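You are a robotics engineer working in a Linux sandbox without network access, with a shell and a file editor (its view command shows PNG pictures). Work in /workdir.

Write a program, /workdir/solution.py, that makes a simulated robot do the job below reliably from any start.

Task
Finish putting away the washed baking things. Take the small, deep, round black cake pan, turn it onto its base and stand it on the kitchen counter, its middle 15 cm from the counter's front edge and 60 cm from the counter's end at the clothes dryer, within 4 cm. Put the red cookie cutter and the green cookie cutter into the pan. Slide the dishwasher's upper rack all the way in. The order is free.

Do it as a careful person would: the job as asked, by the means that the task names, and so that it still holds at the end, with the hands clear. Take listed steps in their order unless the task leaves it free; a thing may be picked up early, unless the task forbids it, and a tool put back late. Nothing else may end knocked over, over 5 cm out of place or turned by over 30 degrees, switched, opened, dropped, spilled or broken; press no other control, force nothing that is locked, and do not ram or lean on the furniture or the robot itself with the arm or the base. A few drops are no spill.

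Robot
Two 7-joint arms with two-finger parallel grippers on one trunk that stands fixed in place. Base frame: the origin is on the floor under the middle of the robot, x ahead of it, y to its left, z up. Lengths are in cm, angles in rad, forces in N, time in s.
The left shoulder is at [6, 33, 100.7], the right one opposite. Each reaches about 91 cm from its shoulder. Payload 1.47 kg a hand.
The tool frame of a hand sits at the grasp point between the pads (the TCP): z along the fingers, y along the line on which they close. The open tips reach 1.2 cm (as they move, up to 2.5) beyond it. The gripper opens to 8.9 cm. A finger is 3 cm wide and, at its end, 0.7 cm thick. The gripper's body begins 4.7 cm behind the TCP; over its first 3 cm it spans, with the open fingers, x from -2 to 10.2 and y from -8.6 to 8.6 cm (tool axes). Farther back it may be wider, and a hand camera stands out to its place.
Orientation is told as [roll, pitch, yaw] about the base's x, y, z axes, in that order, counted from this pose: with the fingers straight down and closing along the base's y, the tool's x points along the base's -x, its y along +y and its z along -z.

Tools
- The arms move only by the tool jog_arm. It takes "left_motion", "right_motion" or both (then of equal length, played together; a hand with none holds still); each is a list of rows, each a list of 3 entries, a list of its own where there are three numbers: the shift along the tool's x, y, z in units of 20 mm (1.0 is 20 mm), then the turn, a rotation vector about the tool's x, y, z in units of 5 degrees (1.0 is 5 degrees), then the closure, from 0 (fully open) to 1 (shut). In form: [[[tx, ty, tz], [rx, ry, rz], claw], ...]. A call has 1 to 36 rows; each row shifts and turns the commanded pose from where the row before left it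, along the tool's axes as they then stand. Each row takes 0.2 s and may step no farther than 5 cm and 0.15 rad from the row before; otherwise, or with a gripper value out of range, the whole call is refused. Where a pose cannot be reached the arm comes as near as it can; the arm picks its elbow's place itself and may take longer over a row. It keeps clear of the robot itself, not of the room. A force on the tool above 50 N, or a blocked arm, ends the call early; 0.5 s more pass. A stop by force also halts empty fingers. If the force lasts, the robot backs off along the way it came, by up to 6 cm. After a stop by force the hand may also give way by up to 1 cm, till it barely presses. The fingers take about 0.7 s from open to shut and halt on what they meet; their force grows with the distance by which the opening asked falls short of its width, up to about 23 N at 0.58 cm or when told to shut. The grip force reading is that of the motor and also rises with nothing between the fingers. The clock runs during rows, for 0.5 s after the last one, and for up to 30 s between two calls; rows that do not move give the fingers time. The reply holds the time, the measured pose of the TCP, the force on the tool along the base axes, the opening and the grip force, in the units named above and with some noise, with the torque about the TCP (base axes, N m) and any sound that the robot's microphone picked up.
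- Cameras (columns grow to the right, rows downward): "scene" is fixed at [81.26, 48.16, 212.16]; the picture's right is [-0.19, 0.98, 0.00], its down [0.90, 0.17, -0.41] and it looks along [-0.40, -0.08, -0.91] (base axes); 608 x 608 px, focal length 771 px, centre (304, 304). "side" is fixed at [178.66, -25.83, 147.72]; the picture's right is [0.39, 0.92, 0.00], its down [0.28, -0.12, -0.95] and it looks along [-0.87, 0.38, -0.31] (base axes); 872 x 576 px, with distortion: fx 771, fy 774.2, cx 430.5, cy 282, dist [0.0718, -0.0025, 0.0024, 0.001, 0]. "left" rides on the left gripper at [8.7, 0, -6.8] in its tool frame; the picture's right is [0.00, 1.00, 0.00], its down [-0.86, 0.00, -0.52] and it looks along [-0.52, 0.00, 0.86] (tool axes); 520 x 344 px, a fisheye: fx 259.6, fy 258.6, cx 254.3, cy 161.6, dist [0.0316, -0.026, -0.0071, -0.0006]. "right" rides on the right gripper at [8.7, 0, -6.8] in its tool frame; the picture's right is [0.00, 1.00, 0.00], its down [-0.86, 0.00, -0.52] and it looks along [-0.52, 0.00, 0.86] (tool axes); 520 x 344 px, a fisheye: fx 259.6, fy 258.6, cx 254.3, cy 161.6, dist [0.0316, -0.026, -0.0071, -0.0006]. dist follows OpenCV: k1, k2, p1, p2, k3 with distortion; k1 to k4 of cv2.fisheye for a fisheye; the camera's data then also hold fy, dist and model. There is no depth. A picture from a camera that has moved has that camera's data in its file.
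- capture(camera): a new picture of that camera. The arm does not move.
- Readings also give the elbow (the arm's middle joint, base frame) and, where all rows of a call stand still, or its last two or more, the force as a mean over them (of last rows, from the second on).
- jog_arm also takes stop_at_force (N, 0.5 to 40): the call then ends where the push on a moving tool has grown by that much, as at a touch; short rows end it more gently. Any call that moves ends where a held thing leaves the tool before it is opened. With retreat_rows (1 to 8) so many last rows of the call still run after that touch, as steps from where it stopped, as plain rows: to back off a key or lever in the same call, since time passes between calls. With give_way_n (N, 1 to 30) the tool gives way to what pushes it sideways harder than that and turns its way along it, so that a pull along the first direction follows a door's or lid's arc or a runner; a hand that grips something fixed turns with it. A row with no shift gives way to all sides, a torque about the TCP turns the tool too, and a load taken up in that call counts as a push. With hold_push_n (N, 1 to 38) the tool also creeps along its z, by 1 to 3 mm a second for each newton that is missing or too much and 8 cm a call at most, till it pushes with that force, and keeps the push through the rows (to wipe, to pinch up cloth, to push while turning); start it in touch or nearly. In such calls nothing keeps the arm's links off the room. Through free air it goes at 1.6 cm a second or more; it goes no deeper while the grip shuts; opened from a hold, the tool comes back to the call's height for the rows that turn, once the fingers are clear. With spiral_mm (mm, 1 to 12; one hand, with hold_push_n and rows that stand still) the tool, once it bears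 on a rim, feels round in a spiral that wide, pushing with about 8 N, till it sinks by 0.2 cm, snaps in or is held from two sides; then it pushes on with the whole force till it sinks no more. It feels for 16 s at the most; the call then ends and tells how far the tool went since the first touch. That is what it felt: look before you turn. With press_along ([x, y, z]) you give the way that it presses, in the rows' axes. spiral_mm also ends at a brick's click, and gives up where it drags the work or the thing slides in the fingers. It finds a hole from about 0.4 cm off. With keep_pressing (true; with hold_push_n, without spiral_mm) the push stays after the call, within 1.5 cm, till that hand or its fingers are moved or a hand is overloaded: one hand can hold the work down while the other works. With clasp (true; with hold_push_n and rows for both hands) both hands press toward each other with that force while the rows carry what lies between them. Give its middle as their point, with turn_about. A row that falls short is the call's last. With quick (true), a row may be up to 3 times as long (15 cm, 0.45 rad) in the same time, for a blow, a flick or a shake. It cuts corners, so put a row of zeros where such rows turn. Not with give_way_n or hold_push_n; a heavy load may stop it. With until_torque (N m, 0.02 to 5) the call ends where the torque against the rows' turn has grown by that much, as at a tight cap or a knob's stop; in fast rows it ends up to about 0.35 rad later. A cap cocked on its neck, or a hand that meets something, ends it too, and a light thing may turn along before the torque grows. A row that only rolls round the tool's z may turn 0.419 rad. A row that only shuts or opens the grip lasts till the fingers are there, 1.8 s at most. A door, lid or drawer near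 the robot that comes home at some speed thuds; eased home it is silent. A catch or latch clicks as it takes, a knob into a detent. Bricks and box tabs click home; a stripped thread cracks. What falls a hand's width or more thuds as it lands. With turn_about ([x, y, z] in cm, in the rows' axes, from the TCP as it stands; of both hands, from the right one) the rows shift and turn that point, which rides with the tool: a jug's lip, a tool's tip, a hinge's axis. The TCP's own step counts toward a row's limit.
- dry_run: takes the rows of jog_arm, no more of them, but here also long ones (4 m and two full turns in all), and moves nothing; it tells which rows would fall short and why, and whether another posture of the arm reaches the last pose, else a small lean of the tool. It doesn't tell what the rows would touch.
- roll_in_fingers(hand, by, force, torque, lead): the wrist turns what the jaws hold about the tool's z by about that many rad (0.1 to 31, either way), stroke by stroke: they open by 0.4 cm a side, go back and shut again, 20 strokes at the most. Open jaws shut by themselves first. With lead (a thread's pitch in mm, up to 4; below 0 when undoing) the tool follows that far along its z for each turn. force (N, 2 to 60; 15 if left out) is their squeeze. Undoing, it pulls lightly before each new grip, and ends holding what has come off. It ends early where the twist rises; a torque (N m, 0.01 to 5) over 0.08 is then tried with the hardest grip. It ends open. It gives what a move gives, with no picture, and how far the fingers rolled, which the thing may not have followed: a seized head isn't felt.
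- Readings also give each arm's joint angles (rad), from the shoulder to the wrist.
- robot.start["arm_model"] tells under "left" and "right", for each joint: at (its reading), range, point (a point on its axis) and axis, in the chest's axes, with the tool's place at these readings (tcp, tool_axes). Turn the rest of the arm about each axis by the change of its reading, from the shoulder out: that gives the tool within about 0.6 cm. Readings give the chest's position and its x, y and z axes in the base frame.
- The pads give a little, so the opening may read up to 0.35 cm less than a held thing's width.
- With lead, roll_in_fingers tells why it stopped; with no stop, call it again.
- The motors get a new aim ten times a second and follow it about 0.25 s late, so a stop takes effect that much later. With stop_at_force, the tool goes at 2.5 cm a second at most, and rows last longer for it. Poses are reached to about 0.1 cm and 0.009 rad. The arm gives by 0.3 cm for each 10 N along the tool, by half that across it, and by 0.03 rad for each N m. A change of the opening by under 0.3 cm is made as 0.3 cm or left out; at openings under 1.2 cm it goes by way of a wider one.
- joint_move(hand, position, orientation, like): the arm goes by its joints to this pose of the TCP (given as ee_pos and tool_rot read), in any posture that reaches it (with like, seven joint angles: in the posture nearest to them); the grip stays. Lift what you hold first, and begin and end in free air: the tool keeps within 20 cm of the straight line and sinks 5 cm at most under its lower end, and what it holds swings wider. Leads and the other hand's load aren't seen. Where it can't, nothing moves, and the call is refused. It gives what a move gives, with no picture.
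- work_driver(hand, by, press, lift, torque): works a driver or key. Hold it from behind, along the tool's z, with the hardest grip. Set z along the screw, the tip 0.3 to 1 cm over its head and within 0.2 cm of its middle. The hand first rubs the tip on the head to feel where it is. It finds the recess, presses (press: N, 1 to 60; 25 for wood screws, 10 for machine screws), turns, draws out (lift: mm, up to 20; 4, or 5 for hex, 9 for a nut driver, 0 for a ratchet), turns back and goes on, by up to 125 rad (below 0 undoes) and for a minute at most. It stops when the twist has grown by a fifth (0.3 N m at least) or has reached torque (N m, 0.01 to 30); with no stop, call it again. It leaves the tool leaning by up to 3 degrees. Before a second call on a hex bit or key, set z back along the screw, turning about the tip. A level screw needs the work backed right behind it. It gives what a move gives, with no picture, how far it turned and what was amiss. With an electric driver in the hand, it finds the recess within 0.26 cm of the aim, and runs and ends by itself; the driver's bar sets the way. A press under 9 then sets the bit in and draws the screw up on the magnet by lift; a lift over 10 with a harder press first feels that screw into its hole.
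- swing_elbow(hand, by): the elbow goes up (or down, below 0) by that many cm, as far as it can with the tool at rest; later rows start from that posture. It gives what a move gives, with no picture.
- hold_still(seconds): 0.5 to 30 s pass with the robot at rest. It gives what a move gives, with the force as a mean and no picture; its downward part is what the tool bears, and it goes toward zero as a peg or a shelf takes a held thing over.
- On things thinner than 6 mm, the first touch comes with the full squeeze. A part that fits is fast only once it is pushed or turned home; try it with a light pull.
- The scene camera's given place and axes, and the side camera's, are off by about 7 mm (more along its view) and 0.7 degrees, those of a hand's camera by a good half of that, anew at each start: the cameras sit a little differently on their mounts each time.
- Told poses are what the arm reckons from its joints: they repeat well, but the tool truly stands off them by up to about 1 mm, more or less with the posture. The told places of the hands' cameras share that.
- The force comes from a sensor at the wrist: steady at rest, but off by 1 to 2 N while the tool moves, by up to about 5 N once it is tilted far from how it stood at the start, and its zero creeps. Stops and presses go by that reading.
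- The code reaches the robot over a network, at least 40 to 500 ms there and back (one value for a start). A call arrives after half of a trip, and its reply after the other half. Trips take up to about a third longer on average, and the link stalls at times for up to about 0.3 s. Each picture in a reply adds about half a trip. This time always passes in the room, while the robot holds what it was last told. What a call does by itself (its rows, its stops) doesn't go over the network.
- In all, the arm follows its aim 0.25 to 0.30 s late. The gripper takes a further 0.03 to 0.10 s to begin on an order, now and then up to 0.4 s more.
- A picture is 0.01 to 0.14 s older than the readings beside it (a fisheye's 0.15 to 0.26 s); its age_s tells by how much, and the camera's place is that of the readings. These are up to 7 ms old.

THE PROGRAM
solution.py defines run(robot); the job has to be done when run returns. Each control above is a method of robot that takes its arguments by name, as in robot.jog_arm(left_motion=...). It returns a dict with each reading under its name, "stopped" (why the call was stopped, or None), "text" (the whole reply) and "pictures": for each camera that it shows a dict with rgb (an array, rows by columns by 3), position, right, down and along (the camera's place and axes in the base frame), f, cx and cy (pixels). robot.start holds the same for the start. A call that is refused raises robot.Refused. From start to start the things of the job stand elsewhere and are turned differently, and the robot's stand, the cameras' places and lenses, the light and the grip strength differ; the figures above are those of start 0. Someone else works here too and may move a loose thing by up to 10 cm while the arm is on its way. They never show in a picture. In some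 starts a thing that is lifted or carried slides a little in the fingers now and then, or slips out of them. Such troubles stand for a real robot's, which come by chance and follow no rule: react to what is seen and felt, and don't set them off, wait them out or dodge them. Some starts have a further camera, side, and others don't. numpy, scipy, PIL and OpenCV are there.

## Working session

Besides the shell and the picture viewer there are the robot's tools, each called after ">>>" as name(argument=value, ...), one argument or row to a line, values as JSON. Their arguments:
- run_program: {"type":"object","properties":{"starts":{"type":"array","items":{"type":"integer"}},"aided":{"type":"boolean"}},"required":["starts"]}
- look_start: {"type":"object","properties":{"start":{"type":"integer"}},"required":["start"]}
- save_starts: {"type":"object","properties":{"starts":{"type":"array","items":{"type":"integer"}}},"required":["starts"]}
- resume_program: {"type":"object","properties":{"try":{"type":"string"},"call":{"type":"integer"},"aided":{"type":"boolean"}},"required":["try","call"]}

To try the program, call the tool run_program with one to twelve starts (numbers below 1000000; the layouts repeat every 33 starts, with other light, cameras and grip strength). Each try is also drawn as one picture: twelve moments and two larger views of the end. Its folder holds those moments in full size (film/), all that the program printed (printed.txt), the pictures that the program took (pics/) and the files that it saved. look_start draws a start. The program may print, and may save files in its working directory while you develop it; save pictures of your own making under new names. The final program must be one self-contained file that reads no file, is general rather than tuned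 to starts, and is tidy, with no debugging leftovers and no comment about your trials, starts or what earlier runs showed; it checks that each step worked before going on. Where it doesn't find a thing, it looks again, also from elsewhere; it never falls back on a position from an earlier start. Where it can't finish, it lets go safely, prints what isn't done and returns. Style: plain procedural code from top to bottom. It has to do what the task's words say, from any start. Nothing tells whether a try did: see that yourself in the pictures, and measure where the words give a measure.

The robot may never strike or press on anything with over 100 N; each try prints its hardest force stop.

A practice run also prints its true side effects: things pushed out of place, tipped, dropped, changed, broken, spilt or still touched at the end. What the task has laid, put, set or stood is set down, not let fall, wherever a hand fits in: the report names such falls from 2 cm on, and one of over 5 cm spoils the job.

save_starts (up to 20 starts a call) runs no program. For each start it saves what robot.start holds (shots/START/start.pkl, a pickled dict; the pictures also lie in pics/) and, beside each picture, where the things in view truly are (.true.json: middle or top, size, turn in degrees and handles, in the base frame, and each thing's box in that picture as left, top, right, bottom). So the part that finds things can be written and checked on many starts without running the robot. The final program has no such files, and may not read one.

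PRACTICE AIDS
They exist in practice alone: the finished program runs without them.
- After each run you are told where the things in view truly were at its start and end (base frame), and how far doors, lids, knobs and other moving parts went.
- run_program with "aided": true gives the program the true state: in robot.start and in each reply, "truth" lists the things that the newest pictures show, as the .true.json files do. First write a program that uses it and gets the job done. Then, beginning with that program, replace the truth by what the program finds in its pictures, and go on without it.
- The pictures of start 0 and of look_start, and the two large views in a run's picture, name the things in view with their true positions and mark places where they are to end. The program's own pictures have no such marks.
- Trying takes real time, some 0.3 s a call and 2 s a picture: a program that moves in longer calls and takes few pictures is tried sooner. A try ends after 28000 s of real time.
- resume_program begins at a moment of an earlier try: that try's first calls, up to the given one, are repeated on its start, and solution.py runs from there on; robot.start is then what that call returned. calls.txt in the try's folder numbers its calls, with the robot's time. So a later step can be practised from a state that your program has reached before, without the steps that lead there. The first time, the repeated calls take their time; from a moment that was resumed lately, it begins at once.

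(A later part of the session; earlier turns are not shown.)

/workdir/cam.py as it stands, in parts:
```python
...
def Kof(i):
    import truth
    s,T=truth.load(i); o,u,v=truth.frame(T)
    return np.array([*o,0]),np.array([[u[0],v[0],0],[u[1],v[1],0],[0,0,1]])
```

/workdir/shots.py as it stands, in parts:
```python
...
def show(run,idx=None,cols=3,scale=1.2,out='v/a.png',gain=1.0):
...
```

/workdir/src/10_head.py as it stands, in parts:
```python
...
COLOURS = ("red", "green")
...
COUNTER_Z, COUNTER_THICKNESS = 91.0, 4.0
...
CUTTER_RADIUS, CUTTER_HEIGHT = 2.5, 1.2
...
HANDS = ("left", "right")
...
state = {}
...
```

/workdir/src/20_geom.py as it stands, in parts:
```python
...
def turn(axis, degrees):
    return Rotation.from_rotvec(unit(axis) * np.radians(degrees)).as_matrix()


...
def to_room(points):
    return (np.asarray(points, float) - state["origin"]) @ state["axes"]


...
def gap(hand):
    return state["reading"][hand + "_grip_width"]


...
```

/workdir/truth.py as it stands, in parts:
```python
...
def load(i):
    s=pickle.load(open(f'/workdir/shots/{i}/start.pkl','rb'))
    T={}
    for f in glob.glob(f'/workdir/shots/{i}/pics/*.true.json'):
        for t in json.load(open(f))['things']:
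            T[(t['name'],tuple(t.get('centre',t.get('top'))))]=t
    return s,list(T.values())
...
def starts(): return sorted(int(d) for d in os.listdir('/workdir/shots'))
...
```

```bash
cd /workdir; cat > src/50_see.py <<'E'
# ---------------------------------------------------------------- seeing

def prepared(picture, camera):
    """The picture with its log colours and with a mask of where it shows the room and not the gripper."""
    height, width = picture["rgb"].shape[:2]
    clear = np.ones((height, width), bool)
    if camera in HANDS:
        down, across = np.mgrid[:height, :width] - np.array([picture["cy"], picture["cx"]])[:, None, None]
        beside = np.maximum(0, np.abs(across) - 35 - 11 * gap(camera))
        clear = (down < np.minimum(20 + 1.2 * beside, 100)) & (np.hypot(down, across) < 1.06 * picture["f"])
    return dict(picture, log=np.log(picture["rgb"].astype(np.float32) + 8), clear=clear)


def look(camera):
    return prepared(state["robot"].capture(camera=camera)["pictures"][camera], camera)


def pixels_of(picture, points):
    """Rows and columns at which points of the room show."""
    view = np.array([picture["right"], picture["down"], picture["along"]]) @ state["axes"]
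    x, y, z = np.moveaxis((points - to_room(picture["position"])) @ view.T, -1, 0)
    if picture.get("model") == "fisheye":
        radius = np.hypot(x, y) + 1e-9
        angle = np.arctan2(radius, z)
        scale = angle * np.polyval([*picture["dist"][::-1], 1], np.minimum(angle, 1.3) ** 2) / radius
    else:
        scale = 1 / np.maximum(z, 1e-3)
    return np.stack([picture["cy"] + picture.get("fy", picture["f"]) * y * scale, picture["cx"] + picture["f"] * x * scale])


def sample(picture, layer, points):
    """A layer's values where these points show, and NaN where they are out of view."""
    return map_coordinates(np.where(picture["clear"], layer, np.nan), pixels_of(picture, points), order=1, cval=np.nan)


def grid(xs, ys, z):
    return np.stack(np.meshgrid(xs, ys, [z], indexing="ij"), -1)[:, :, 0]


def brightness(picture):
    return picture["log"].mean(2)


def find_front_edge(pictures):
    """Searches all round the robot for the long straight line where the dark counter begins.

    Gives its heading (rad) and its distance from the origin, or None.
    """
    distances = np.arange(15.0, 110.0)
    headings = np.radians(np.arange(0, 360, 1.5))
    scores = np.zeros((len(headings), len(distances) - 18))
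    for picture in pictures:
        layer = cv2.GaussianBlur(brightness(picture), (0, 0), 2)
        for k, heading in enumerate(headings):
            seen = sample(picture, layer, grid(np.arange(-120, 120, 3), distances, COUNTER_Z) @ turn(Z, np.degrees(heading)).T)
            before = (seen[:, :-18] + seen[:, 2:-16]) / 2
            behind = np.maximum(seen[:, 5:-13], (seen[:, 8:-10] + seen[:, 12:-6]) / 2)
            scores[k] += np.nansum(np.clip(before - behind, -0.6, 0.6), 0)
    k, j = np.unravel_index(scores.argmax(), scores.shape)
    state['dbg'] = scores
    return (headings[k], distances[j] + 3) if scores[k, j] > 12 else None


def tint(picture, colour):
    """How strongly each pixel has the cutter's colour, from 0 to 1."""
    red, green, blue = cv2.GaussianBlur(picture["log"], (0, 0), 0.7).transpose(2, 0, 1)
    if colour == "red":
        return np.clip((red - green - 0.8 * np.maximum(0, green - blue) - 0.25) / 0.25, 0, 1)
    return np.clip((green - np.maximum(red, blue) - 0.04) / 0.14, 0, 1)


def spot_cutter(picture, colour, near=None):
    """The middle of the cutter, found as a ring of its colour on the counter, or None."""
    step = 0.2
    xs, ys = np.arange(-24, 62, step), np.arange(-5, 42, step)
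    whole = dict(picture, clear=np.ones_like(picture["clear"]))
    points = grid(xs, ys, COUNTER_Z + CUTTER_HEIGHT / 2)
    seen = np.nan_to_num(sample(whole, tint(picture, colour), points))
    radius = np.hypot(*np.mgrid[-22:23, -22:23]) * step
    ring, around = (radius > 1.0) & (radius < 2.6), (radius > 3.3) & (radius < 4.4)
    scores = cv2.filter2D(seen, -1, ring / ring.sum() - 1.5 * around / around.sum(), borderType=cv2.BORDER_CONSTANT)
    best = np.unravel_index(scores.argmax(), scores.shape)
    state['dbg'] = scores[best], seen
    if scores[best] < 0.12:
        return None
    star = (seen > 0.4) & (np.linalg.norm(points - points[best], axis=2) < 3.8)
    hull = cv2.moments(cv2.convexHull(points[star][:, :2].astype(np.float32)))
    state['area'] = hull['m00']
    return np.array([hull["m10"], hull["m01"]]) / hull["m00"] if hull["m00"] > 8 else None


E
cat > dev.py <<'E'
from cam import loadpic,Kof,drawbox; from mont import mont; import truth,cam,pickle,glob,sys,time
exec(''.join(open(f'/workdir/src/{f}.py').read() for f in('10_head','20_geom','30_kin','40_move','50_see')))
def debug(*a): pass
def setup(i,base=False):
    s,T=truth.load(i); o,K=Kof(i)
    state.update(reading=dict(s),origin=o,axes=K,arms={h:{k:np.array(v,float) for k,v in s['arm_model'][h].items()} for h in HANDS},rack=-26.5,pan=None,opening={h:8.9 for h in HANDS})
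    if base: state.update(origin=np.zeros(3),axes=np.eye(3))
    return s,T,o,K
def loadshot(f):
    s=pickle.load(open(f,'rb')); state.update(reading=s['reading'],origin=s['origin'],axes=s['axes'])
    return prepared(s['pic'],s['camera']),s
E
cat > t_edge.py <<'E'
from dev import *
for i in truth.starts():
    s,T,o,K=setup(i,True); t=time.time()
    P={c:prepared(s['pictures'][c],c) for c in ('scene','left','right')}
    r=find_front_edge(list(P.values())); sc=state['dbg']; best=sc.max()
    k,j=np.unravel_index(sc.argmax(),sc.shape); m=sc.copy(); m[np.arange(k-12,k+13)%len(sc),max(0,j-14):j+15]=0
    th=np.degrees(np.arctan2(K[1,0],K[0,0])); d=o@K[:,1]
    out=f'{i} dhead {(np.degrees(r[0])-th+180)%360-180:.1f} dd {r[1]-d:.1f} score {best:.0f} second {m.max():.0f} t {time.time()-t:.1f} '
    setup(i); cs=[to_room(t['centre'])[:2] for t in T if t['name']=='cookie mold']
    for c in ('scene','left'):
        for col in COLOURS:
            p=spot_cutter(P[c],col)
            out+=f'| {c[0]} {col[0]} {state["dbg"][0]:.2f} '+('None' if p is None else f"{min(np.linalg.norm(p-a) for a in cs):.1f} A{state['area']:.0f}")
    print(out)
E
python3 t_edge.py
```

```text
0 dhead 0.0 dd 1.0 score 19 second 15 t 0.4 | s r 0.63 1.9 A25| s g 0.54 2.0 A26| l r 0.60 0.3 A23| l g 0.76 0.5 A29
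1 dhead 0.0 dd -1.0 score 17 second 10 t 0.4 | s r 0.63 0.6 A25| s g 0.54 0.6 A26| l r 0.88 0.1 A32| l g 0.89 0.1 A33
2 dhead 4.5 dd -4.1 score 18 second 10 t 0.4 | s r 0.65 0.4 A26| s g 0.61 0.7 A27| l r 0.87 1.5 A28| l g 0.85 0.9 A34
3 dhead 1.5 dd -1.1 score 15 second 7 t 0.4 | s r 0.54 0.1 A24| s g 0.57 0.1 A27| l r 0.87 0.7 A31| l g 0.80 0.8 A36
4 dhead 1.5 dd -1.0 score 18 second 10 t 0.4 | s r 0.62 0.7 A24| s g 0.64 0.8 A27| l r 0.94 1.5 A30| l g 0.89 1.9 A34
5 dhead 0.0 dd -1.0 score 21 second 10 t 0.4 | s r 0.65 1.1 A25| s g 0.64 1.1 A28| l r 0.93 1.2 A32| l g 0.85 1.3 A30
6 dhead -1.5 dd -0.1 score 18 second 10 t 0.4 | s r 0.58 1.6 A25| s g 0.64 1.6 A27| l r 0.93 1.1 A31| l g 0.91 1.2 A30
7 dhead -1.5 dd 1.0 score 19 second 13 t 0.4 | s r 0.75 0.8 A28| s g 0.77 1.1 A31| l r 0.47 1.9 A13| l g 0.57 0.3 A34
8 dhead -1.5 dd 1.0 score 16 second 12 t 0.4 | s r 0.61 1.4 A25| s g 0.53 1.0 A25| l r 0.86 0.8 A32| l g 0.63 0.7 A28
9 dhead 1.5 dd -1.1 score 19 second 10 t 0.4 | s r 0.65 0.4 A26| s g 0.63 0.5 A28| l r 0.87 0.6 A31| l g 0.88 0.4 A33
10 dhead 0.0 dd -0.1 score 20 second 8 t 0.4 | s r 0.60 0.5 A26| s g 0.72 0.6 A28| l r 0.88 0.2 A33| l g 0.82 0.4 A36
11 dhead 3.0 dd -3.0 score 17 second 10 t 0.4 | s r 0.70 0.7 A26| s g 0.57 0.7 A25| l r 0.92 0.8 A28| l g 0.79 0.6 A27
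12 dhead -1.5 dd -1.0 score 24 second 10 t 0.4 | s r 0.81 1.4 A28| s g 0.68 1.0 A28| l r 0.74 0.5 A36| l g 0.83 0.4 A35
13 dhead 0.0 dd -0.0 score 16 second 9 t 0.4 | s r 0.61 1.4 A24| s g 0.59 1.6 A25| l r 0.90 0.7 A32| l g 0.78 0.9 A38
14 dhead 1.5 dd -1.1 score 13 second 9 t 0.4 | s r 0.59 0.4 A25| s g 0.54 0.5 A27| l r 0.82 0.1 A33| l g 0.63 0.2 A37
15 dhead 0.0 dd -1.0 score 15 second 11 t 0.4 | s r 0.57 1.3 A23| s g 0.53 1.3 A26| l r 0.89 0.1 A30| l g 0.85 0.3 A35
16 dhead 12.0 dd -4.0 score 16 second 12 t 0.4 | s r 0.64 0.7 A27| s g 0.56 1.1 A27| l r 0.86 0.3 A32| l g 0.75 0.2 A30
17 dhead 4.5 dd -4.0 score 17 second 10 t 0.4 | s r 0.75 1.0 A25| s g 0.68 1.0 A27| l r 0.80 1.3 A34| l g 0.88 1.1 A34
18 dhead 16.5 dd -9.0 score 15 second 9 t 0.4 | s r 0.65 1.4 A25| s g 0.59 1.4 A25| l r 0.88 0.6 A30| l g 0.72 0.7 A29
19 dhead 3.0 dd -2.1 score 16 second 10 t 0.4 | s r 0.62 2.0 A26| s g 0.58 2.0 A25| l r 0.87 0.6 A34| l g 0.85 0.6 A36
20 dhead 3.0 dd -3.0 score 20 second 12 t 0.4 | s r 0.59 0.5 A26| s g 0.50 0.5 A26| l r 0.84 0.4 A33| l g 0.75 0.3 A31
21 dhead 0.0 dd -1.0 score 18 second 17 t 0.4 | s r 0.56 0.8 A24| s g 0.57 0.8 A27| l r 0.84 0.4 A27| l g 0.80 0.4 A32
22 dhead 1.5 dd -3.0 score 14 second 8 t 0.4 | s r 0.81 0.5 A28| s g 0.79 0.6 A30| l r 0.81 0.3 A35| l g 0.69 0.1 A37
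23 dhead 1.5 dd -2.1 score 24 second 10 t 0.4 | s r 0.65 1.8 A26| s g 0.39 2.0 A23| l r 0.71 1.1 A37| l g 0.73 0.5 A32
24 dhead 0.0 dd -1.0 score 20 second 9 t 0.4 | s r 0.65 1.4 A24| s g 0.68 1.4 A26| l r 0.87 0.2 A33| l g 0.79 0.3 A36
25 dhead -1.5 dd -1.0 score 19 second 10 t 0.4 | s r 0.72 2.1 A27| s g 0.59 2.0 A26| l r 0.69 0.6 A37| l g 0.84 0.6 A33
26 dhead 1.5 dd -0.0 score 17 second 10 t 0.4 | s r 0.72 1.1 A25| s g 0.47 1.0 A24| l r 0.86 0.9 A27| l g 0.82 0.5 A30
27 dhead 1.5 dd -1.0 score 17 second 12 t 0.4 | s r 0.75 2.3 A27| s g 0.72 1.9 A29| l r 0.89 0.2 A32| l g 0.85 0.3 A35
28 dhead 3.0 dd -3.1 score 16 second 10 t 0.4 | s r 0.69 0.9 A27| s g 0.61 0.8 A27| l r 0.89 1.0 A33| l g 0.88 1.0 A34
29 dhead 3.0 dd -2.0 score 13 second 11 t 0.4 | s r 0.65 0.6 A27| s g 0.77 0.7 A28| l r 0.00 None| l g 0.69 0.9 A38
30 dhead 0.0 dd -0.0 score 17 second 10 t 0.4 | s r 0.58 0.5 A24| s g 0.82 0.4 A30| l r 0.90 0.7 A29| l g 0.84 0.8 A36
31 dhead 0.0 dd 1.0 score 26 second 10 t 0.4 | s r 0.72 1.4 A29| s g 0.55 1.0 A27| l r 0.71 0.3 A36| l g 0.85 0.1 A32
32 dhead 1.5 dd -2.0 score 17 second 10 t 0.4 | s r 0.68 1.0 A26| s g 0.68 0.8 A30| l r 0.89 0.4 A33| l g 0.83 0.6 A32
33 dhead -1.5 dd 0.0 score 25 second 12 t 0.4 | s r 0.68 1.5 A24| s g 0.58 1.6 A25| l r 0.67 0.3 A24| l g 0.83 0.3 A31
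40 dhead -3.0 dd 2.0 score 15 second 10 t 0.4 | s r 0.53 0.8 A25| s g 0.66 1.1 A29| l r 0.00 None| l g 0.54 1.0 A34
66 dhead -3.0 dd 3.0 score 20 second 14 t 0.4 | s r 0.65 0.5 A25| s g 0.53 0.5 A25| l r 0.66 0.6 A26| l g 0.73 0.7 A28
73 dhead -1.5 dd 2.0 score 16 second 12 t 0.4 | s r 0.66 1.0 A26| s g 0.70 0.8 A30| l r 0.00 None| l g 0.58 1.7 A34
```

```bash
cd /workdir && ls -la . src runs && cat src/10_head.py src/20_geom.py src/30_kin.py
```

```text
.:
total 128
drwxr-xr-x  8 agent agent  4096 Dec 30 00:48 .
drwxr-xr-x 22 root  root   4096 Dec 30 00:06 ..
-rw-r--r--  1 agent agent  1099 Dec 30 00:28 base.py
-rw-r--r--  1 agent agent  1508 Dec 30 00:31 cam.py
-rw-r--r--  1 agent agent   713 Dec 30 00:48 dev.py
-rw-r--r--  1 agent agent   915 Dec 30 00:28 ex1.py
-rw-r--r--  1 agent agent  3423 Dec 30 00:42 ex2.py
-rw-r--r--  1 agent agent  1952 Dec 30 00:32 kin0.py
-rw-r--r--  1 agent agent   840 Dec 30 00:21 mont.py
-rw-r--r--  1 agent agent   788 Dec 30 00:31 ov.py
-rw-r--r--  1 agent agent  1274 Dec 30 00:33 ov2.py
-rw-r--r--  1 agent agent  1148 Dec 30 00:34 ov3.py
drwxr-xr-x  2 agent agent  4096 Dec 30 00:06 pics
drwxr-xr-x  7 agent agent  4096 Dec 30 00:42 runs
drwxr-xr-x 39 agent agent  4096 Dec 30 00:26 shots
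-rw-r--r--  1 agent agent   668 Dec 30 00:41 shots.py
-rw-r--r--  1 agent agent 26506 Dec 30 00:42 solution.py
drwxr-xr-x  2 agent agent  4096 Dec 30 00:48 src
drwxr-xr-x  3 agent agent  4096 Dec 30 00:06 start0
-rw-r--r--  1 agent agent   672 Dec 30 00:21 summ.py
-rw-r--r--  1 agent agent   884 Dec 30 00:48 t_edge.py
-rw-r--r--  1 agent agent  2223 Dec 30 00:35 t_plan.py
-rw-r--r--  1 agent agent  1716 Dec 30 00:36 t_plan2.py
-rw-r--r--  1 agent agent  1846 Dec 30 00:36 t_plan3.py
-rw-r--r--  1 agent agent  1579 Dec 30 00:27 truth.py
drwxr-xr-x  2 agent agent  4096 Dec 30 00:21 v

runs:
total 28
drwxr-xr-x 7 agent agent 4096 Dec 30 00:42 .
drwxr-xr-x 8 agent agent 4096 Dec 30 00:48 ..
drwxr-xr-x 3 agent agent 4096 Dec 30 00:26 003_start7
drwxr-xr-x 3 agent agent 4096 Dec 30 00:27 004_start1
drwxr-xr-x 4 agent agent 4096 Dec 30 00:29 005_start0
drwxr-xr-x 4 agent agent 4096 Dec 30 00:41 006_start0
drwxr-xr-x 4 agent agent 4096 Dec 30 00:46 007_start9

src:
total 56
drwxr-xr-x 2 agent agent 4096 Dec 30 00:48 .
drwxr-xr-x 8 agent agent 4096 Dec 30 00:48 ..
-rw-r--r-- 1 agent agent 2137 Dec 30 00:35 10_head.py
-rw-r--r-- 1 agent agent 1588 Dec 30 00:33 20_geom.py
-rw-r--r-- 1 agent agent 8544 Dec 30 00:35 30_kin.py
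-rw-r--r-- 1 agent agent 4828 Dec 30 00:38 40_move.py
-rw-r--r-- 1 agent agent 4354 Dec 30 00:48 50_see.py
-rw-r--r-- 1 agent agent 2915 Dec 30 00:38 50_truth.py
-rw-r--r-- 1 agent agent 5986 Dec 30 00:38 60_task.py
"""Stands the cake pan on the counter, puts both cookie cutters into it and slides the rack in.

Lengths are in cm. Places are told in the room's frame: its origin lies on the floor under the
counter's front edge, in front of the pan's goal; x runs along the counter away from the dryer,
y into the counter and z up. A pose is a pair (position, matrix with the axes as its columns).
"""
import cv2
import numpy as np
from scipy.ndimage import map_coordinates
from scipy.optimize import least_squares
from scipy.spatial.transform import Rotation

# The job
GOAL = np.array([0.0, 15.0])
GOAL_FROM_END = 60.0
COLOURS = ("red", "green")

# Sizes of the things and of the furniture
COUNTER_Z, COUNTER_THICKNESS = 91.0, 4.0
PAN_RIM, PAN_BASE, PAN_DEPTH = 7.8, 7.4, 4.2
CUTTER_RADIUS, CUTTER_HEIGHT = 2.5, 1.2
RACK_SIDES, RACK_TOP, RACK_SHUT = (12.5, 64.5), 76.0, 9.5

# What the arms keep clear of, as boxes (x from, to, y from, to, z from, to)
FURNITURE = [
    (-60, 200, 0, 70, 87, 91),      # counter top
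    (-60, 10, -1, 70, 0, 87),       # drawers
    (67, 200, -1, 70, 0, 87),       # cupboards
    (-140, -61, -14, 70, 0, 94),    # dryer
    (-140, -60, 10, 70, 94, 125),   # things on the dryer
    (-70, 75, 27, 70, 131, 220),    # wall cupboards
    (-39, 3, 28, 70, 122, 131),     # radio
    (-30, -19, 11, 21, 91, 113),    # shaker
    (-60, -30, 11, 70, 91, 116),    # tub and bottles
    (0, 32, 37, 70, 91, 123),       # heater
    (32, 48, 8.5, 40, 91, 93.5),    # brewer: tray
    (32, 48, 20, 40, 91, 118),      # brewer: column
    (32, 48, 6.5, 40, 108, 119),    # brewer: head
    (48, 200, 30, 70, 91, 125),     # pizza pan
    (70, 200, 2, 70, 91, 115),      # basket and bowl
    (8, 69, -62, 5, 0, 55),         # dishwasher door and lower rack
]
BEAM = (-14, 15, -48, 48, 68, 74)   # the robot's own beam, in its base frame
MAST = (-9, 0, 3)                   # its camera mast: x, y, radius

HANDS = ("left", "right")
FULL_GAP = 8.9
ELBOW_STRAIGHT = 0.5
X, Y, Z = np.eye(3)
TOOL_DOWN = np.diag([-1.0, 1.0, -1.0])

state = {}


class Trouble(Exception):
    """A step that did not work and may be tried again."""


# ---------------------------------------------------------------- geometry

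def unit(v):
    return np.asarray(v, float) / np.linalg.norm(v)


def turn(axis, degrees):
    return Rotation.from_rotvec(unit(axis) * np.radians(degrees)).as_matrix()


def frame(z, x):
    """Axes with this z and with their x as near as can be to the given one."""
    z = unit(z)
    x = unit(x - z * (x @ z))
    return np.column_stack([x, np.cross(z, x), z])


def on_counter(xy, height=0.0):
    return np.array([xy[0], xy[1], COUNTER_Z + height])


def shifted(pose, by):
    return pose[0] + by, pose[1]


def to_room(points):
    return (np.asarray(points, float) - state["origin"]) @ state["axes"]


def to_base(points):
    return state["origin"] + np.asarray(points, float) @ state["axes"].T


def move_room(origin, heading):
    """Puts the room's frame at this point and heading (rad), both told in the frame so far."""
    state["origin"] = to_base([origin[0], origin[1], 0])
    state["axes"] = state["axes"] @ turn(Z, np.degrees(heading))


def tool_pose(hand):
    reading = state["reading"]
    axes = Rotation.from_euler("xyz", reading[hand + "_tool_rot"]).as_matrix() @ TOOL_DOWN
    return to_room(reading[hand + "_ee_pos"]), state["axes"].T @ axes


def joints(hand):
    return np.array([state["reading"][hand + "_joint angles"]], float)


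def gap(hand):
    return state["reading"][hand + "_grip_width"]


def tip_length(opening):
    """How far the finger tips reach beyond the TCP: they swing on links 5.5 cm long."""
    return np.sqrt(5.5 ** 2 - (opening / 2 - 0.9) ** 2) - 3.0


# ---------------------------------------------------------------- model of the arms

def chain(hand, q):
    """For each row of joint angles: the joints' points and axes, and the tool's place and axes."""
    model, chest = state["arms"][hand], state["reading"]["chest position"]
    rot = np.tile(state["axes"].T @ np.transpose(state["reading"]["chest axes"]), (len(q), 1, 1))
    shift = to_room(chest)
    points, axes = [], []
    for j in range(7):
        points.append(rot @ model["point"][j] + shift)
        axes.append(rot @ model["axis"][j])
        rot = rot @ Rotation.from_rotvec(np.outer(q[:, j] - model["at"][j], model["axis"][j])).as_matrix()
        shift = points[-1] - rot @ model["point"][j]
    return np.stack(points, 1), np.stack(axes, 1), rot @ model["tcp"] + shift, rot @ model["tool_axes"].T


def solve(hand, q, position, axes, rounds):
    """Moves the joints toward the poses by least steps, as the robot does. Gives angles and misses."""
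    low, high = state["arms"][hand]["range"].T
    for _ in range(rounds):
        points, spins, tcp, tool = chain(hand, q)
        twist = Rotation.from_matrix(axes @ tool.transpose(0, 2, 1)).as_rotvec()
        error = np.concatenate([position - tcp, 20 * twist], 1)
        rates = np.concatenate([np.cross(spins, tcp[:, None] - points), 20 * spins], 2)
        step = (rates @ np.linalg.solve(rates.transpose(0, 2, 1) @ rates + np.eye(6), error[..., None]))[..., 0]
        step *= np.minimum(1, 0.4 / (np.abs(step).max(1, keepdims=True) + 1e-9))
        q = np.clip(q + step, low, high)
    return q, np.linalg.norm(error, axis=1)


def arm_balls(hand, q, opening):
    """Centres and radii of balls that cover the arm: 3 on the upper arm, then elbow, forearm and hand."""
    points, spins, tcp, tool = chain(hand, q)
    shoulder, elbow, wrist = points[:, 1], points[:, 3], points[:, 5]
    back = spins[:, 4] * np.sum((elbow - wrist) * spins[:, 4], 1, keepdims=True)
    balls = [(shoulder + (elbow - shoulder) * share, 8.0) for share in (0.0, 0.33, 0.67)]
    for side in (-1, 1):
        balls += [(elbow + side * 6 * spins[:, 3], 7.0), (wrist + 0.85 * back + side * 5 * spins[:, 3], 7.0)]
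    balls += [(wrist + 0.65 * back, 6.5), (wrist + 0.45 * back, 5.5)]
    for side in (-1, 1):
        balls += [(wrist + 0.24 * back + side * 3.5 * spins[:, 5], 4.5), (wrist + side * 4.7 * spins[:, 5], 4.8)]
    half = opening / 2
    gripper = [(0, 0, -24.5, 5.0), (0, 0, -20, 4.5), (0, 0, -16, 4.5), (0, 0, -12, 4.6),
               (8.7, 0, -7.5, 2.3), (5.5, 0, -10.5, 1.5), (-4, 0, -9.5, 2.5)]
    for side in (-1, 1):
        gripper += [(0, side * 2.6, -7.8, 3.2), (0, side * (2.6 + half), -4.6, 1.7), (0, side * (1.0 + half), -2, 1.5)]
    balls += [(tcp + tool @ np.array(ball[:3], float), ball[3]) for ball in gripper]
    return np.stack([centre for centre, _ in balls], 1), np.array([radius for _, radius in balls])


def box_distance(points, box):
    low, high = np.array(box[0::2]), np.array(box[1::2])
    return np.linalg.norm(np.maximum(0, np.maximum(low - points, points - high)), axis=-1)


def clearance(hand, q, opening, boxes):
    """For each row of joint angles, the arm's least distance from the room and from the robot itself."""
    centres, radii = arm_balls(hand, q, opening)
    free = np.min([box_distance(centres, box) for box in FURNITURE + boxes], 0)
    own = to_base(centres)
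    free = np.minimum(free, box_distance(own, BEAM))
    free = np.minimum(free, np.linalg.norm(own[..., :2] - MAST[:2], axis=-1) - MAST[2])
    other = HANDS[hand == "left"]
    others, other_radii = arm_balls(other, joints(other), FULL_GAP)
    free = np.minimum(free, (np.linalg.norm(centres[:, :, None] - others[0], axis=-1) - other_radii).min(2) - 2)
    column = centres[:, :1] - np.outer([8, 16, 24], Z)
    root = np.concatenate([column, centres[:, :3]], 1)
    folded = np.linalg.norm(centres[:, 10:, None] - root[:, None], axis=-1).min(2) - 7.5
    free[:, 10:] = np.minimum(free[:, 10:], folded)
    return (free - radii).min(1)


def postures(hand):
    """The arm's joint angles as they are, and others with the elbow high, to search from."""
    side = 1 if hand == "left" else -1
    others = [[base, -0.2, swing, 1.7, wrist, bend, roll]
              for base, swing in ((-0.7 * side, 0.2 * side), (0.7 * side, -0.2 * side))
              for wrist, bend in ((0, 1.4), (-1.6, 0.9), (1.6, 0.9), (0, -0.6)) for roll in (-2.0, 0.0, 2.0)]
    return np.concatenate([joints(hand), others])


def plan(options, opening, boxes, from_here=False):
    """Rates options (hand, cost, poses to pass in straight lines) by reach and clearance.

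    Gives those that work as (cost, hand, joint angles at the first pose, poses), the best first.
    With from_here the way begins at the arm's present posture.
    """
    rated = []
    for hand in HANDS:
        own = [option for option in options if option[0] == hand]
        if not own:
            continue
        ways = [[tool_pose(hand)] * from_here + list(poses) for _, _, poses in own]
        seeds = joints(hand) if from_here else postures(hand)
        which = np.repeat(np.arange(len(own)), len(seeds))
        places = np.array([[pose[0] for pose in way] for way in ways])[which]
        axes = np.array([[pose[1] for pose in way] for way in ways])[which]
        q, miss = solve(hand, np.tile(seeds, (len(own), 1)), places[:, 0], axes[:, 0], 25)
        first, least, slack = q, np.full(len(q), 99.0), np.full(len(q), 99.0)
        low, high = state["arms"][hand]["range"].T
        low = np.where(np.arange(7) == 3, ELBOW_STRAIGHT, low)
        steps = [(0, 0.0)] * (not from_here)
        for leg in range(1, places.shape[1]):
            length = np.linalg.norm(places[:, leg] - places[:, leg - 1], axis=1).max()
            angle = Rotation.from_matrix(axes[:, leg] @ axes[:, leg - 1].transpose(0, 2, 1)).magnitude().max()
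            count = int(max(length / 3, angle / 0.15)) + 1
            steps += [(leg, left / count) for left in range(count - 1, -1, -1)]
        for leg, left in steps:
            twist = Rotation.from_matrix(axes[:, leg - 1] @ axes[:, leg].transpose(0, 2, 1)).as_rotvec()
            before = q
            q, miss = solve(hand, q, places[:, leg] + left * (places[:, leg - 1] - places[:, leg]),
                            Rotation.from_rotvec(left * twist).as_matrix() @ axes[:, leg], 4)
            least = np.minimum(least, clearance(hand, q, opening, boxes))
            slack = np.minimum(slack, np.minimum(q - low, high - q).min(1))
            keep = (miss < 0.2) & (least > 0.7) & (slack > 0.03) & (np.abs(q - before).max(1) < 0.6)
            q, first, least, slack, which, places, axes = (a[keep] for a in (q, first, least, slack, which, places, axes))
            if not len(q):
                break
        if len(q):
            elbow = chain(hand, first)[0][:, 3, 2] - state["reading"]["chest position"][2]
            costs = (np.maximum(0, 4 - least) + 8 * np.maximum(0, 0.35 - slack) + 0.1 * np.maximum(0, 10 - elbow)
                     + 0.15 * np.abs(first - joints(hand)).sum(1))
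            rated += [(own[k][1] + cost, hand, start, own[k][2]) for k, cost, start in zip(which, costs, first)]
    return sorted(rated, key=lambda entry: entry[0])


def route(hand, target, boxes):
    """Joint angles to pass on a clear way to the target angles, or None."""
    here, opening = joints(hand)[0], gap(hand)
    low, high = state["arms"][hand]["range"].T
    ends = clearance(hand, np.array([here, target]), opening, boxes)
    random = np.random.default_rng(0)
    for spread, count in ((0.0, 1), (0.3, 100), (0.7, 200), (1.2, 200)):
        stops = np.linspace(here, target, 4) + np.zeros((count, 1, 1))
        stops[:, 1:3] += spread * (random.normal(size=(count, 1, 7)) + 0.3 * random.normal(size=(count, 2, 7)))
        stops[:, 1:3] = np.clip(stops[:, 1:3], low + 0.05, high - 0.05)
        lengths = np.linalg.norm(np.diff(stops, axis=1), axis=2)
        dense = np.linspace(stops[:, :-1], stops[:, 1:], int(lengths.max() / 0.15) + 3, axis=2).reshape(count, -1, 7)
        free = clearance(hand, dense.reshape(-1, 7), opening, boxes).reshape(count, -1)
        need = np.minimum(ends[0] - 0.3 + 4 * np.linalg.norm(dense - here, axis=2),
                          ends[1] - 0.3 + 4 * np.linalg.norm(dense - target, axis=2))
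        clear = (free > np.minimum(need, 4.0)).all(1)
        if clear.any():
            best = stops[clear][lengths[clear].sum(1).argmin()]
            return best[1:] if spread else best[-1:]
    return None
```

```bash
cd /workdir && cat src/40_move.py src/60_task.py src/50_truth.py
```

```text
# ---------------------------------------------------------------- moving

def obstacles():
    """Boxes for what can change its place: the rack and the pan."""
    boxes = []
    if state["rack"] is not None:
        (left, right), front = RACK_SIDES, state["rack"]
        boxes += [(left, right, front, 60, 63, 68), (left, right, front - 0.5, front + 0.5, 63, RACK_TOP + 0.3)]
        boxes += [(side - 0.5, side + 0.5, front, 60, 63, RACK_TOP + 0.3) for side in RACK_SIDES]
    return boxes


def pan_box():
    if state["pan"] is None:
        return []
    centre, axis = state["pan"]
    half = PAN_RIM * np.sqrt(np.maximum(0, 1 - axis ** 2)) + PAN_DEPTH / 2 * np.abs(axis)
    return [np.column_stack([centre - half, centre + half]).ravel()]


def rows_through(hand, poses, opening, pace):
    """Rows for straight lines from the tool's pose through the poses, in steps of up to pace cm."""
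    place, axes = tool_pose(hand)
    closure = float(np.clip(1 - opening / FULL_GAP, 0, 1))
    rows = []
    for next_place, next_axes in poses:
        twist = Rotation.from_matrix(axes.T @ next_axes).as_rotvec()
        count = int(max(np.linalg.norm(next_place - place) / pace, np.linalg.norm(twist) / min(0.05 * pace, 0.14))) + 1
        for _ in range(count):
            rows.append([(axes.T @ (next_place - place) / count / 2).tolist(), (np.degrees(twist) / count / 5).tolist(), closure])
            axes = axes @ Rotation.from_rotvec(twist / count).as_matrix()
        place = next_place
    return rows


def jog(hand, rows, **limits):
    """Plays the rows. Gives the reason if they were stopped early."""
    for first in range(0, len(rows), 36):
        state["reading"] = state["robot"].jog_arm(**{hand + "_motion": rows[first:first + 36]}, **limits)
        debug('jog', hand, len(rows), limits)
        if state["reading"]["stopped"]:
            return state["reading"]["stopped"]
    return None


def glide(hand, poses, pace=3.0, **limits):
    """Moves through the poses with the grip as it is, and checks that the tool arrives."""
    stopped = jog(hand, rows_through(hand, poses, state["opening"][hand], pace), **limits)
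    if stopped:
        raise Trouble(f"the {hand} arm was stopped: {stopped}")
    if np.linalg.norm(tool_pose(hand)[0] - poses[-1][0]) > 1.0:
        raise Trouble(f"the {hand} hand fell short")


def touch(hand, pose, force, pace=0.4):
    """Moves toward the pose until the tool meets something. Tells whether it did."""
    return bool(jog(hand, rows_through(hand, [pose], state["opening"][hand], pace), stop_at_force=force))


def grip(hand, opening):
    state["opening"][hand] = opening
    closure = float(np.clip(1 - opening / FULL_GAP, 0, 1))
    jog(hand, [[[0, 0, 0], [0, 0, 0], closure]] * 2)


def swing(hand, stops):
    """Takes the arm through these joint angles in short hops."""
    for stop in stops:
        here = joints(hand)[0]
        hops = np.linspace(here, stop, int(np.abs(stop - here).max() / 0.7) + 2)[1:]
        _, _, places, axes = chain(hand, hops)
        for q, place, tool in zip(hops, places, axes):
            angles = Rotation.from_matrix(state["axes"] @ tool @ TOOL_DOWN).as_euler("xyz")
            try:
                state["reading"] = state["robot"].joint_move(
                    hand=hand, position=to_base(place).tolist(), orientation=angles.tolist(), like=q.tolist())
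            except state["robot"].Refused as refusal:
                raise Trouble(f"a move of the {hand} arm was refused: {refusal}")
            debug('swing', hand, q.round(2), (joints(hand)[0] - q).round(2))
            if state["reading"]["stopped"]:
                raise Trouble(f"the {hand} arm was stopped: {state['reading']['stopped']}")


def go_to_best(options, opening, boxes, purpose):
    """Takes an empty hand to the first pose of the best option. Gives the hand and the option's poses."""
    for cost, hand, start, poses in plan(options, opening, boxes)[:12]:
        stops = route(hand, start, obstacles() + pan_box())
        if stops is not None:
            debug('plan', purpose, hand, round(cost, 2), len(stops), poses[0][0].round(1), poses[0][1][:, 2].round(2), poses[0][1][:, 0].round(2))
            swing(hand, stops)
            grip(hand, opening)
            return hand, poses
    raise Trouble(f"no arm has a clear way to {purpose}")


def park(hand):
    """Lifts a hand out of the way, at its own side of the robot."""
    side = 1 if hand == "left" else -1
    shoulder = chain(hand, joints(hand))[0][0, 1]
    options = []
    for outward in (0, 20, 40, 60):
        away = state["axes"].T @ turn(Z, side * outward) @ X
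        options.append((hand, -outward / 20, [(shoulder + 30 * away + 22 * Z, frame(-Z, turn(Z, side * 90) @ away))]))
    go_to_best(options, state["opening"][hand], obstacles(), "its resting place")


# ---------------------------------------------------------------- the pan

def carried(pose, pan, target, spin=0.0):
    """The tool's pose that brings the pan, held at this pose, level to the target, spun by so many degrees."""
    centre, axis = pan
    level = turn(Z, spin) @ Rotation.align_vectors([Z], [axis])[0].as_matrix()
    return target + level @ (pose[0] - centre), level @ pose[1]


def rim_grip(pan, radial, slant, side):
    """The pose that pinches the pan's wall in this direction, slanted within the wall's plane."""
    centre, axis = pan
    wall = unit((PAN_BASE - PAN_RIM) * radial - PAN_DEPTH * axis)
    axes = frame(wall, side * np.cross(radial, axis)) @ turn(Y, side * slant)
    rim = centre + axis * PAN_DEPTH / 2 + radial * (PAN_RIM - 0.1)
    corner = 1.3 * np.cos(np.radians(slant)) + 1.4 * abs(np.sin(np.radians(slant)))
    return rim + wall * (3.2 - corner) - 1.2 * axes[:, 2], axes


def pan_way(pan, grasp, spin):
    """Poses from the grasp on: lifted, level at the counter's height, over the goal and on it."""
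    centre = pan[0]
    goal = on_counter(GOAL, PAN_DEPTH / 2)
    in_rack = centre[2] < COUNTER_Z
    lifted = shifted(grasp, (RACK_TOP + PAN_RIM + 1 - centre[2] if in_rack else 3) * Z)
    level = np.array([centre[0] - 22, min(centre[1], -12), goal[2] + 5]) if in_rack else centre + 3 * Z
    return [lifted, carried(grasp, pan, level), carried(grasp, pan, goal + 3 * Z, spin), carried(grasp, pan, goal, spin)]


def stand_pan():
    pan = state["pan"]
    axis = pan[1]
    on_edge = axis[2] < 0.5
    top = frame(axis, Z if on_edge else X)[:, 0]
    options, choices = [], {}
    for clock in range(-30, 46, 15) if on_edge else range(0, 360, 30):
        for slant in (0, -15, 15, -30, 30, -45):
            for side in (-1, 1):
                for spin in (0, -30, 30):
                    radial = turn(axis, clock) @ top
                    grasp = rim_grip(pan, radial, slant, side)
                    poses = [shifted(grasp, -9 * grasp[1][:, 2]), grasp] + pan_way(pan, grasp, spin)
                    choices[id(poses)] = radial, slant, side, spin
                    options += [(hand, (slant / 25) ** 2 + on_edge * (clock / 50) ** 2 + abs(spin) / 100, poses) for hand in HANDS]
    hand, poses = go_to_best(options, 3.4, obstacles(), "the pan")
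    radial, slant, side, spin = choices[id(poses)]
    debug('choice', radial.round(2), slant, side, spin)
    pan = state["pan"] = look_at_pan(hand)
    grasp = rim_grip(pan, frame(pan[1], radial)[:, 0], slant, side)
    glide(hand, [shifted(grasp, -4 * grasp[1][:, 2])])
    shot(hand)
    touch(hand, grasp, 4)
    grip(hand, 0)
    shot(hand)
    way = pan_way(pan, grasp, spin)
    glide(hand, way[:1], 1.2)
    shot(hand)
    glide(hand, way[1:2], 2)
    shot(hand)
    glide(hand, way[2:3], 2)
    shot(hand)
    touch(hand, shifted(way[3], -1.0 * Z), 4)
    shot(hand)
    grip(hand, 2.4)
    place = tool_pose(hand)
    glide(hand, [shifted(place, -4 * place[1][:, 2]), shifted(place, -4 * place[1][:, 2] + 8 * Z)], 1.5)
    state["pan"] = on_counter(GOAL, PAN_DEPTH / 2), Z
    shot(hand)
    return hand


# ---------------------------------------------------------------- the cutters

CUTTER_GAP = 7.4


def low_pose(xy, axes, height):
    """The pose with the finger tips' lowest corner at this height over the counter, round a cutter at xy."""
    lean = axes[2, 0]
    middle = tip_length(4.4) * axes[:, 2] - 1.1 * np.clip(lean / 0.4, -1, 1) * axes[:, 0]
    place = on_counter(xy) - middle
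    place[2] = COUNTER_Z + height - tip_length(4.4) * axes[2, 2] + 1.3 * abs(lean)
    return place, axes


def pick_cutter(colour, target):
    xy, heading = state["cutters"][colour]
    options = []
    for yaw in range(0, 360, 30 if colour == "green" else 36):
        for lean in (0, -15, 15, -30, 30, -42, 42):
            axes = turn(Z, heading + 90 + yaw) @ TOOL_DOWN @ turn(Y, lean)
            low = low_pose(xy, axes, 0.3)
            over = low_pose(target, axes, 8)
            poses = [shifted(low, -9 * axes[:, 2]), low, shifted(low, 7.7 * Z), over]
            options += [(hand, (lean / 20) ** 2 + 0.7 * (colour == "green" and yaw % 60 == 0), poses) for hand in HANDS]
    hand, poses = go_to_best(options, CUTTER_GAP, obstacles(), f"the {colour} cutter")
    shot(hand)
    new = look_at_cutter(hand, colour)
    debug('moved', new[0] - xy)
    low = low_pose(new[0], poses[1][1], 0.3)
    glide(hand, [shifted(low, 3 * Z)])
    touch(hand, shifted(low, -1.5 * Z), 4)
    debug('touch at', tool_pose(hand)[0] - low[0])
    glide(hand, [shifted(tool_pose(hand), (0.25 + tip_length(4.4) - tip_length(CUTTER_GAP)) * Z)], 0.5)
    grip(hand, 0)
    shot(hand)
    glide(hand, [shifted(low, 7.7 * Z)], 1.5)
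    shot(hand)
    return hand


def drop_cutter(hand, colour, xy):
    axes = tool_pose(hand)[1]
    glide(hand, [low_pose(xy, axes, 8)], 2.5)
    shot(hand)
    glide(hand, [low_pose(xy, axes, 2.5)], 2)
    touch(hand, low_pose(xy, axes, -0.8), 4)
    grip(hand, gap(hand) + 1.0)
    glide(hand, [low_pose(xy, axes, 10)], 2)
    shot(hand)


# ---------------------------------------------------------------- the rack

def push_rack():
    front = state["rack"]
    options = []
    for along in (22, 30, 38, 46, 54):
        for yaw in (0, -20, 20):
            for roll in (0, -30, 30):
                axes = frame(turn(Z, yaw) @ turn(X, -10) @ Y, -Z) @ turn(Z, roll)
                place = np.array([along, front - 5, RACK_TOP]) - tip_length(0) * axes[:, 2]
                poses = [(place, axes), (place + (RACK_SHUT - front + 5) * Y, axes)]
                options += [(hand, abs(yaw) / 15 + abs(roll) / 30 + abs(along - 38) / 20, poses) for hand in HANDS]
    hand, poses = go_to_best(options, 0.0, [], "the rack")
    shot(hand)
    start = poses[0]
    for d in (10, 20, 30, 36, 39, 40, 41, 42, 43):
        if touch(hand, shifted(start, d * Y), 25, 0.5): break
    shot(hand)
    glide(hand, [shifted(poses[1], -20 * Y)])
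    shot(hand)


def debug(*a):
    r = state["reading"]
    extra = ''
    if a[0] in ('jog', 'swing'):
        h = a[1]
        extra = f"t={r['clock']} p={tool_pose(h)[0].round(2)} F={np.round(np.array(r[h+'_wrist_force'])@state['axes'],1)} M={np.round(np.array(r[h+'_moment'])@state['axes'],2)} w={r[h+'_grip_width']} g={r[h+'_grasp_force']} q={np.round(r[h+'_joint angles'],2)} stop={r['stopped']} " + ' | '.join(l for l in r['text'].split('\n') if not any(l.startswith(k) for k in ('clock', 'left_', 'right_', 'chest', 'left joints', 'right joints', 'truth')))
    print(*a, extra)


def shot(camera):
    r = state["robot"].capture(camera=camera)
    state['n'] = state.get('n', 0) + 1
    if 'truth' in r:
        state['truth'] = r['truth']
        debug('shot', state['n'], [(t['name'][:5], to_room(t['centre']).round(1).tolist(), t['tilt'], t['yaw']) for t in r['truth'] if t['name'] in ('cake pan', 'cookie mold')])
    import pickle
    pickle.dump(dict(pic=r['pictures'][camera], camera=camera, truth=r.get('truth'), reading={k: v for k, v in state['reading'].items() if k != 'pictures'}, origin=state['origin'], axes=state['axes']), open(f"shot_{state['n']:03d}.pkl", 'wb'))
    return r['pictures'][camera]


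def look_at_pan(hand):
    shot(hand)
    t = [t for t in state['truth'] if t['name'] == 'cake pan'][0]
    return to_room(t['centre']), unit([-np.sin(np.radians(t['tilt'])), 0, np.cos(np.radians(t['tilt']))])


def look_at_cutter(hand, colour):
    ts = [t for t in state['truth'] if t['name'] == 'cookie mold']
    t = min(ts, key=lambda t: np.linalg.norm(to_room(t['centre'])[:2] - state['cutters'][colour][0]))
    return to_room(t['centre'])[:2], t['yaw'] - np.degrees(np.arctan2(state['axes'][1, 0], state['axes'][0, 0]))


def run(robot):
    r = robot.start
    t = [t for t in r['truth'] if t['name'] == 'upper dishwasher rack'][0]
    v = -unit(t['axis']); u = np.array([v[1], -v[0], 0])
    o = np.array(t['centre']) - 38.6 * u + 2.8 * v; o[2] = 0
    state.update(robot=robot, reading=r, origin=o, axes=np.column_stack([u, v, Z]), opening={h: FULL_GAP for h in HANDS},
                 arms={h: {k: np.array(v, float) for k, v in r['arm_model'][h].items()} for h in HANDS}, rack=-26.5,
                 pan=(np.array([46.4, -13.05, 73.3]), unit([-.996, 0, .087])))
    ts = [t for t in r['truth'] if t['name'] == 'cookie mold']
    state['cutters'] = {c: (to_room(t['centre'])[:2], t['yaw'] - np.degrees(np.arctan2(u[1], u[0]))) for c, t in zip(COLOURS, ts)}
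    try:
        for h in HANDS: park(h)
        shot('scene')
        hand = stand_pan()
        park(hand)
        for k, c in enumerate(COLOURS):
            hand = pick_cutter(c, GOAL)
            d = unit(np.cross(tool_pose(hand)[1][:, 1], Z))[:2] if k == 0 else -d
            drop_cutter(hand, c, GOAL + 3 * d)
            park(hand)
        push_rack()
        shot('scene')
    except Trouble as e:
        print('TROUBLE', e)
```

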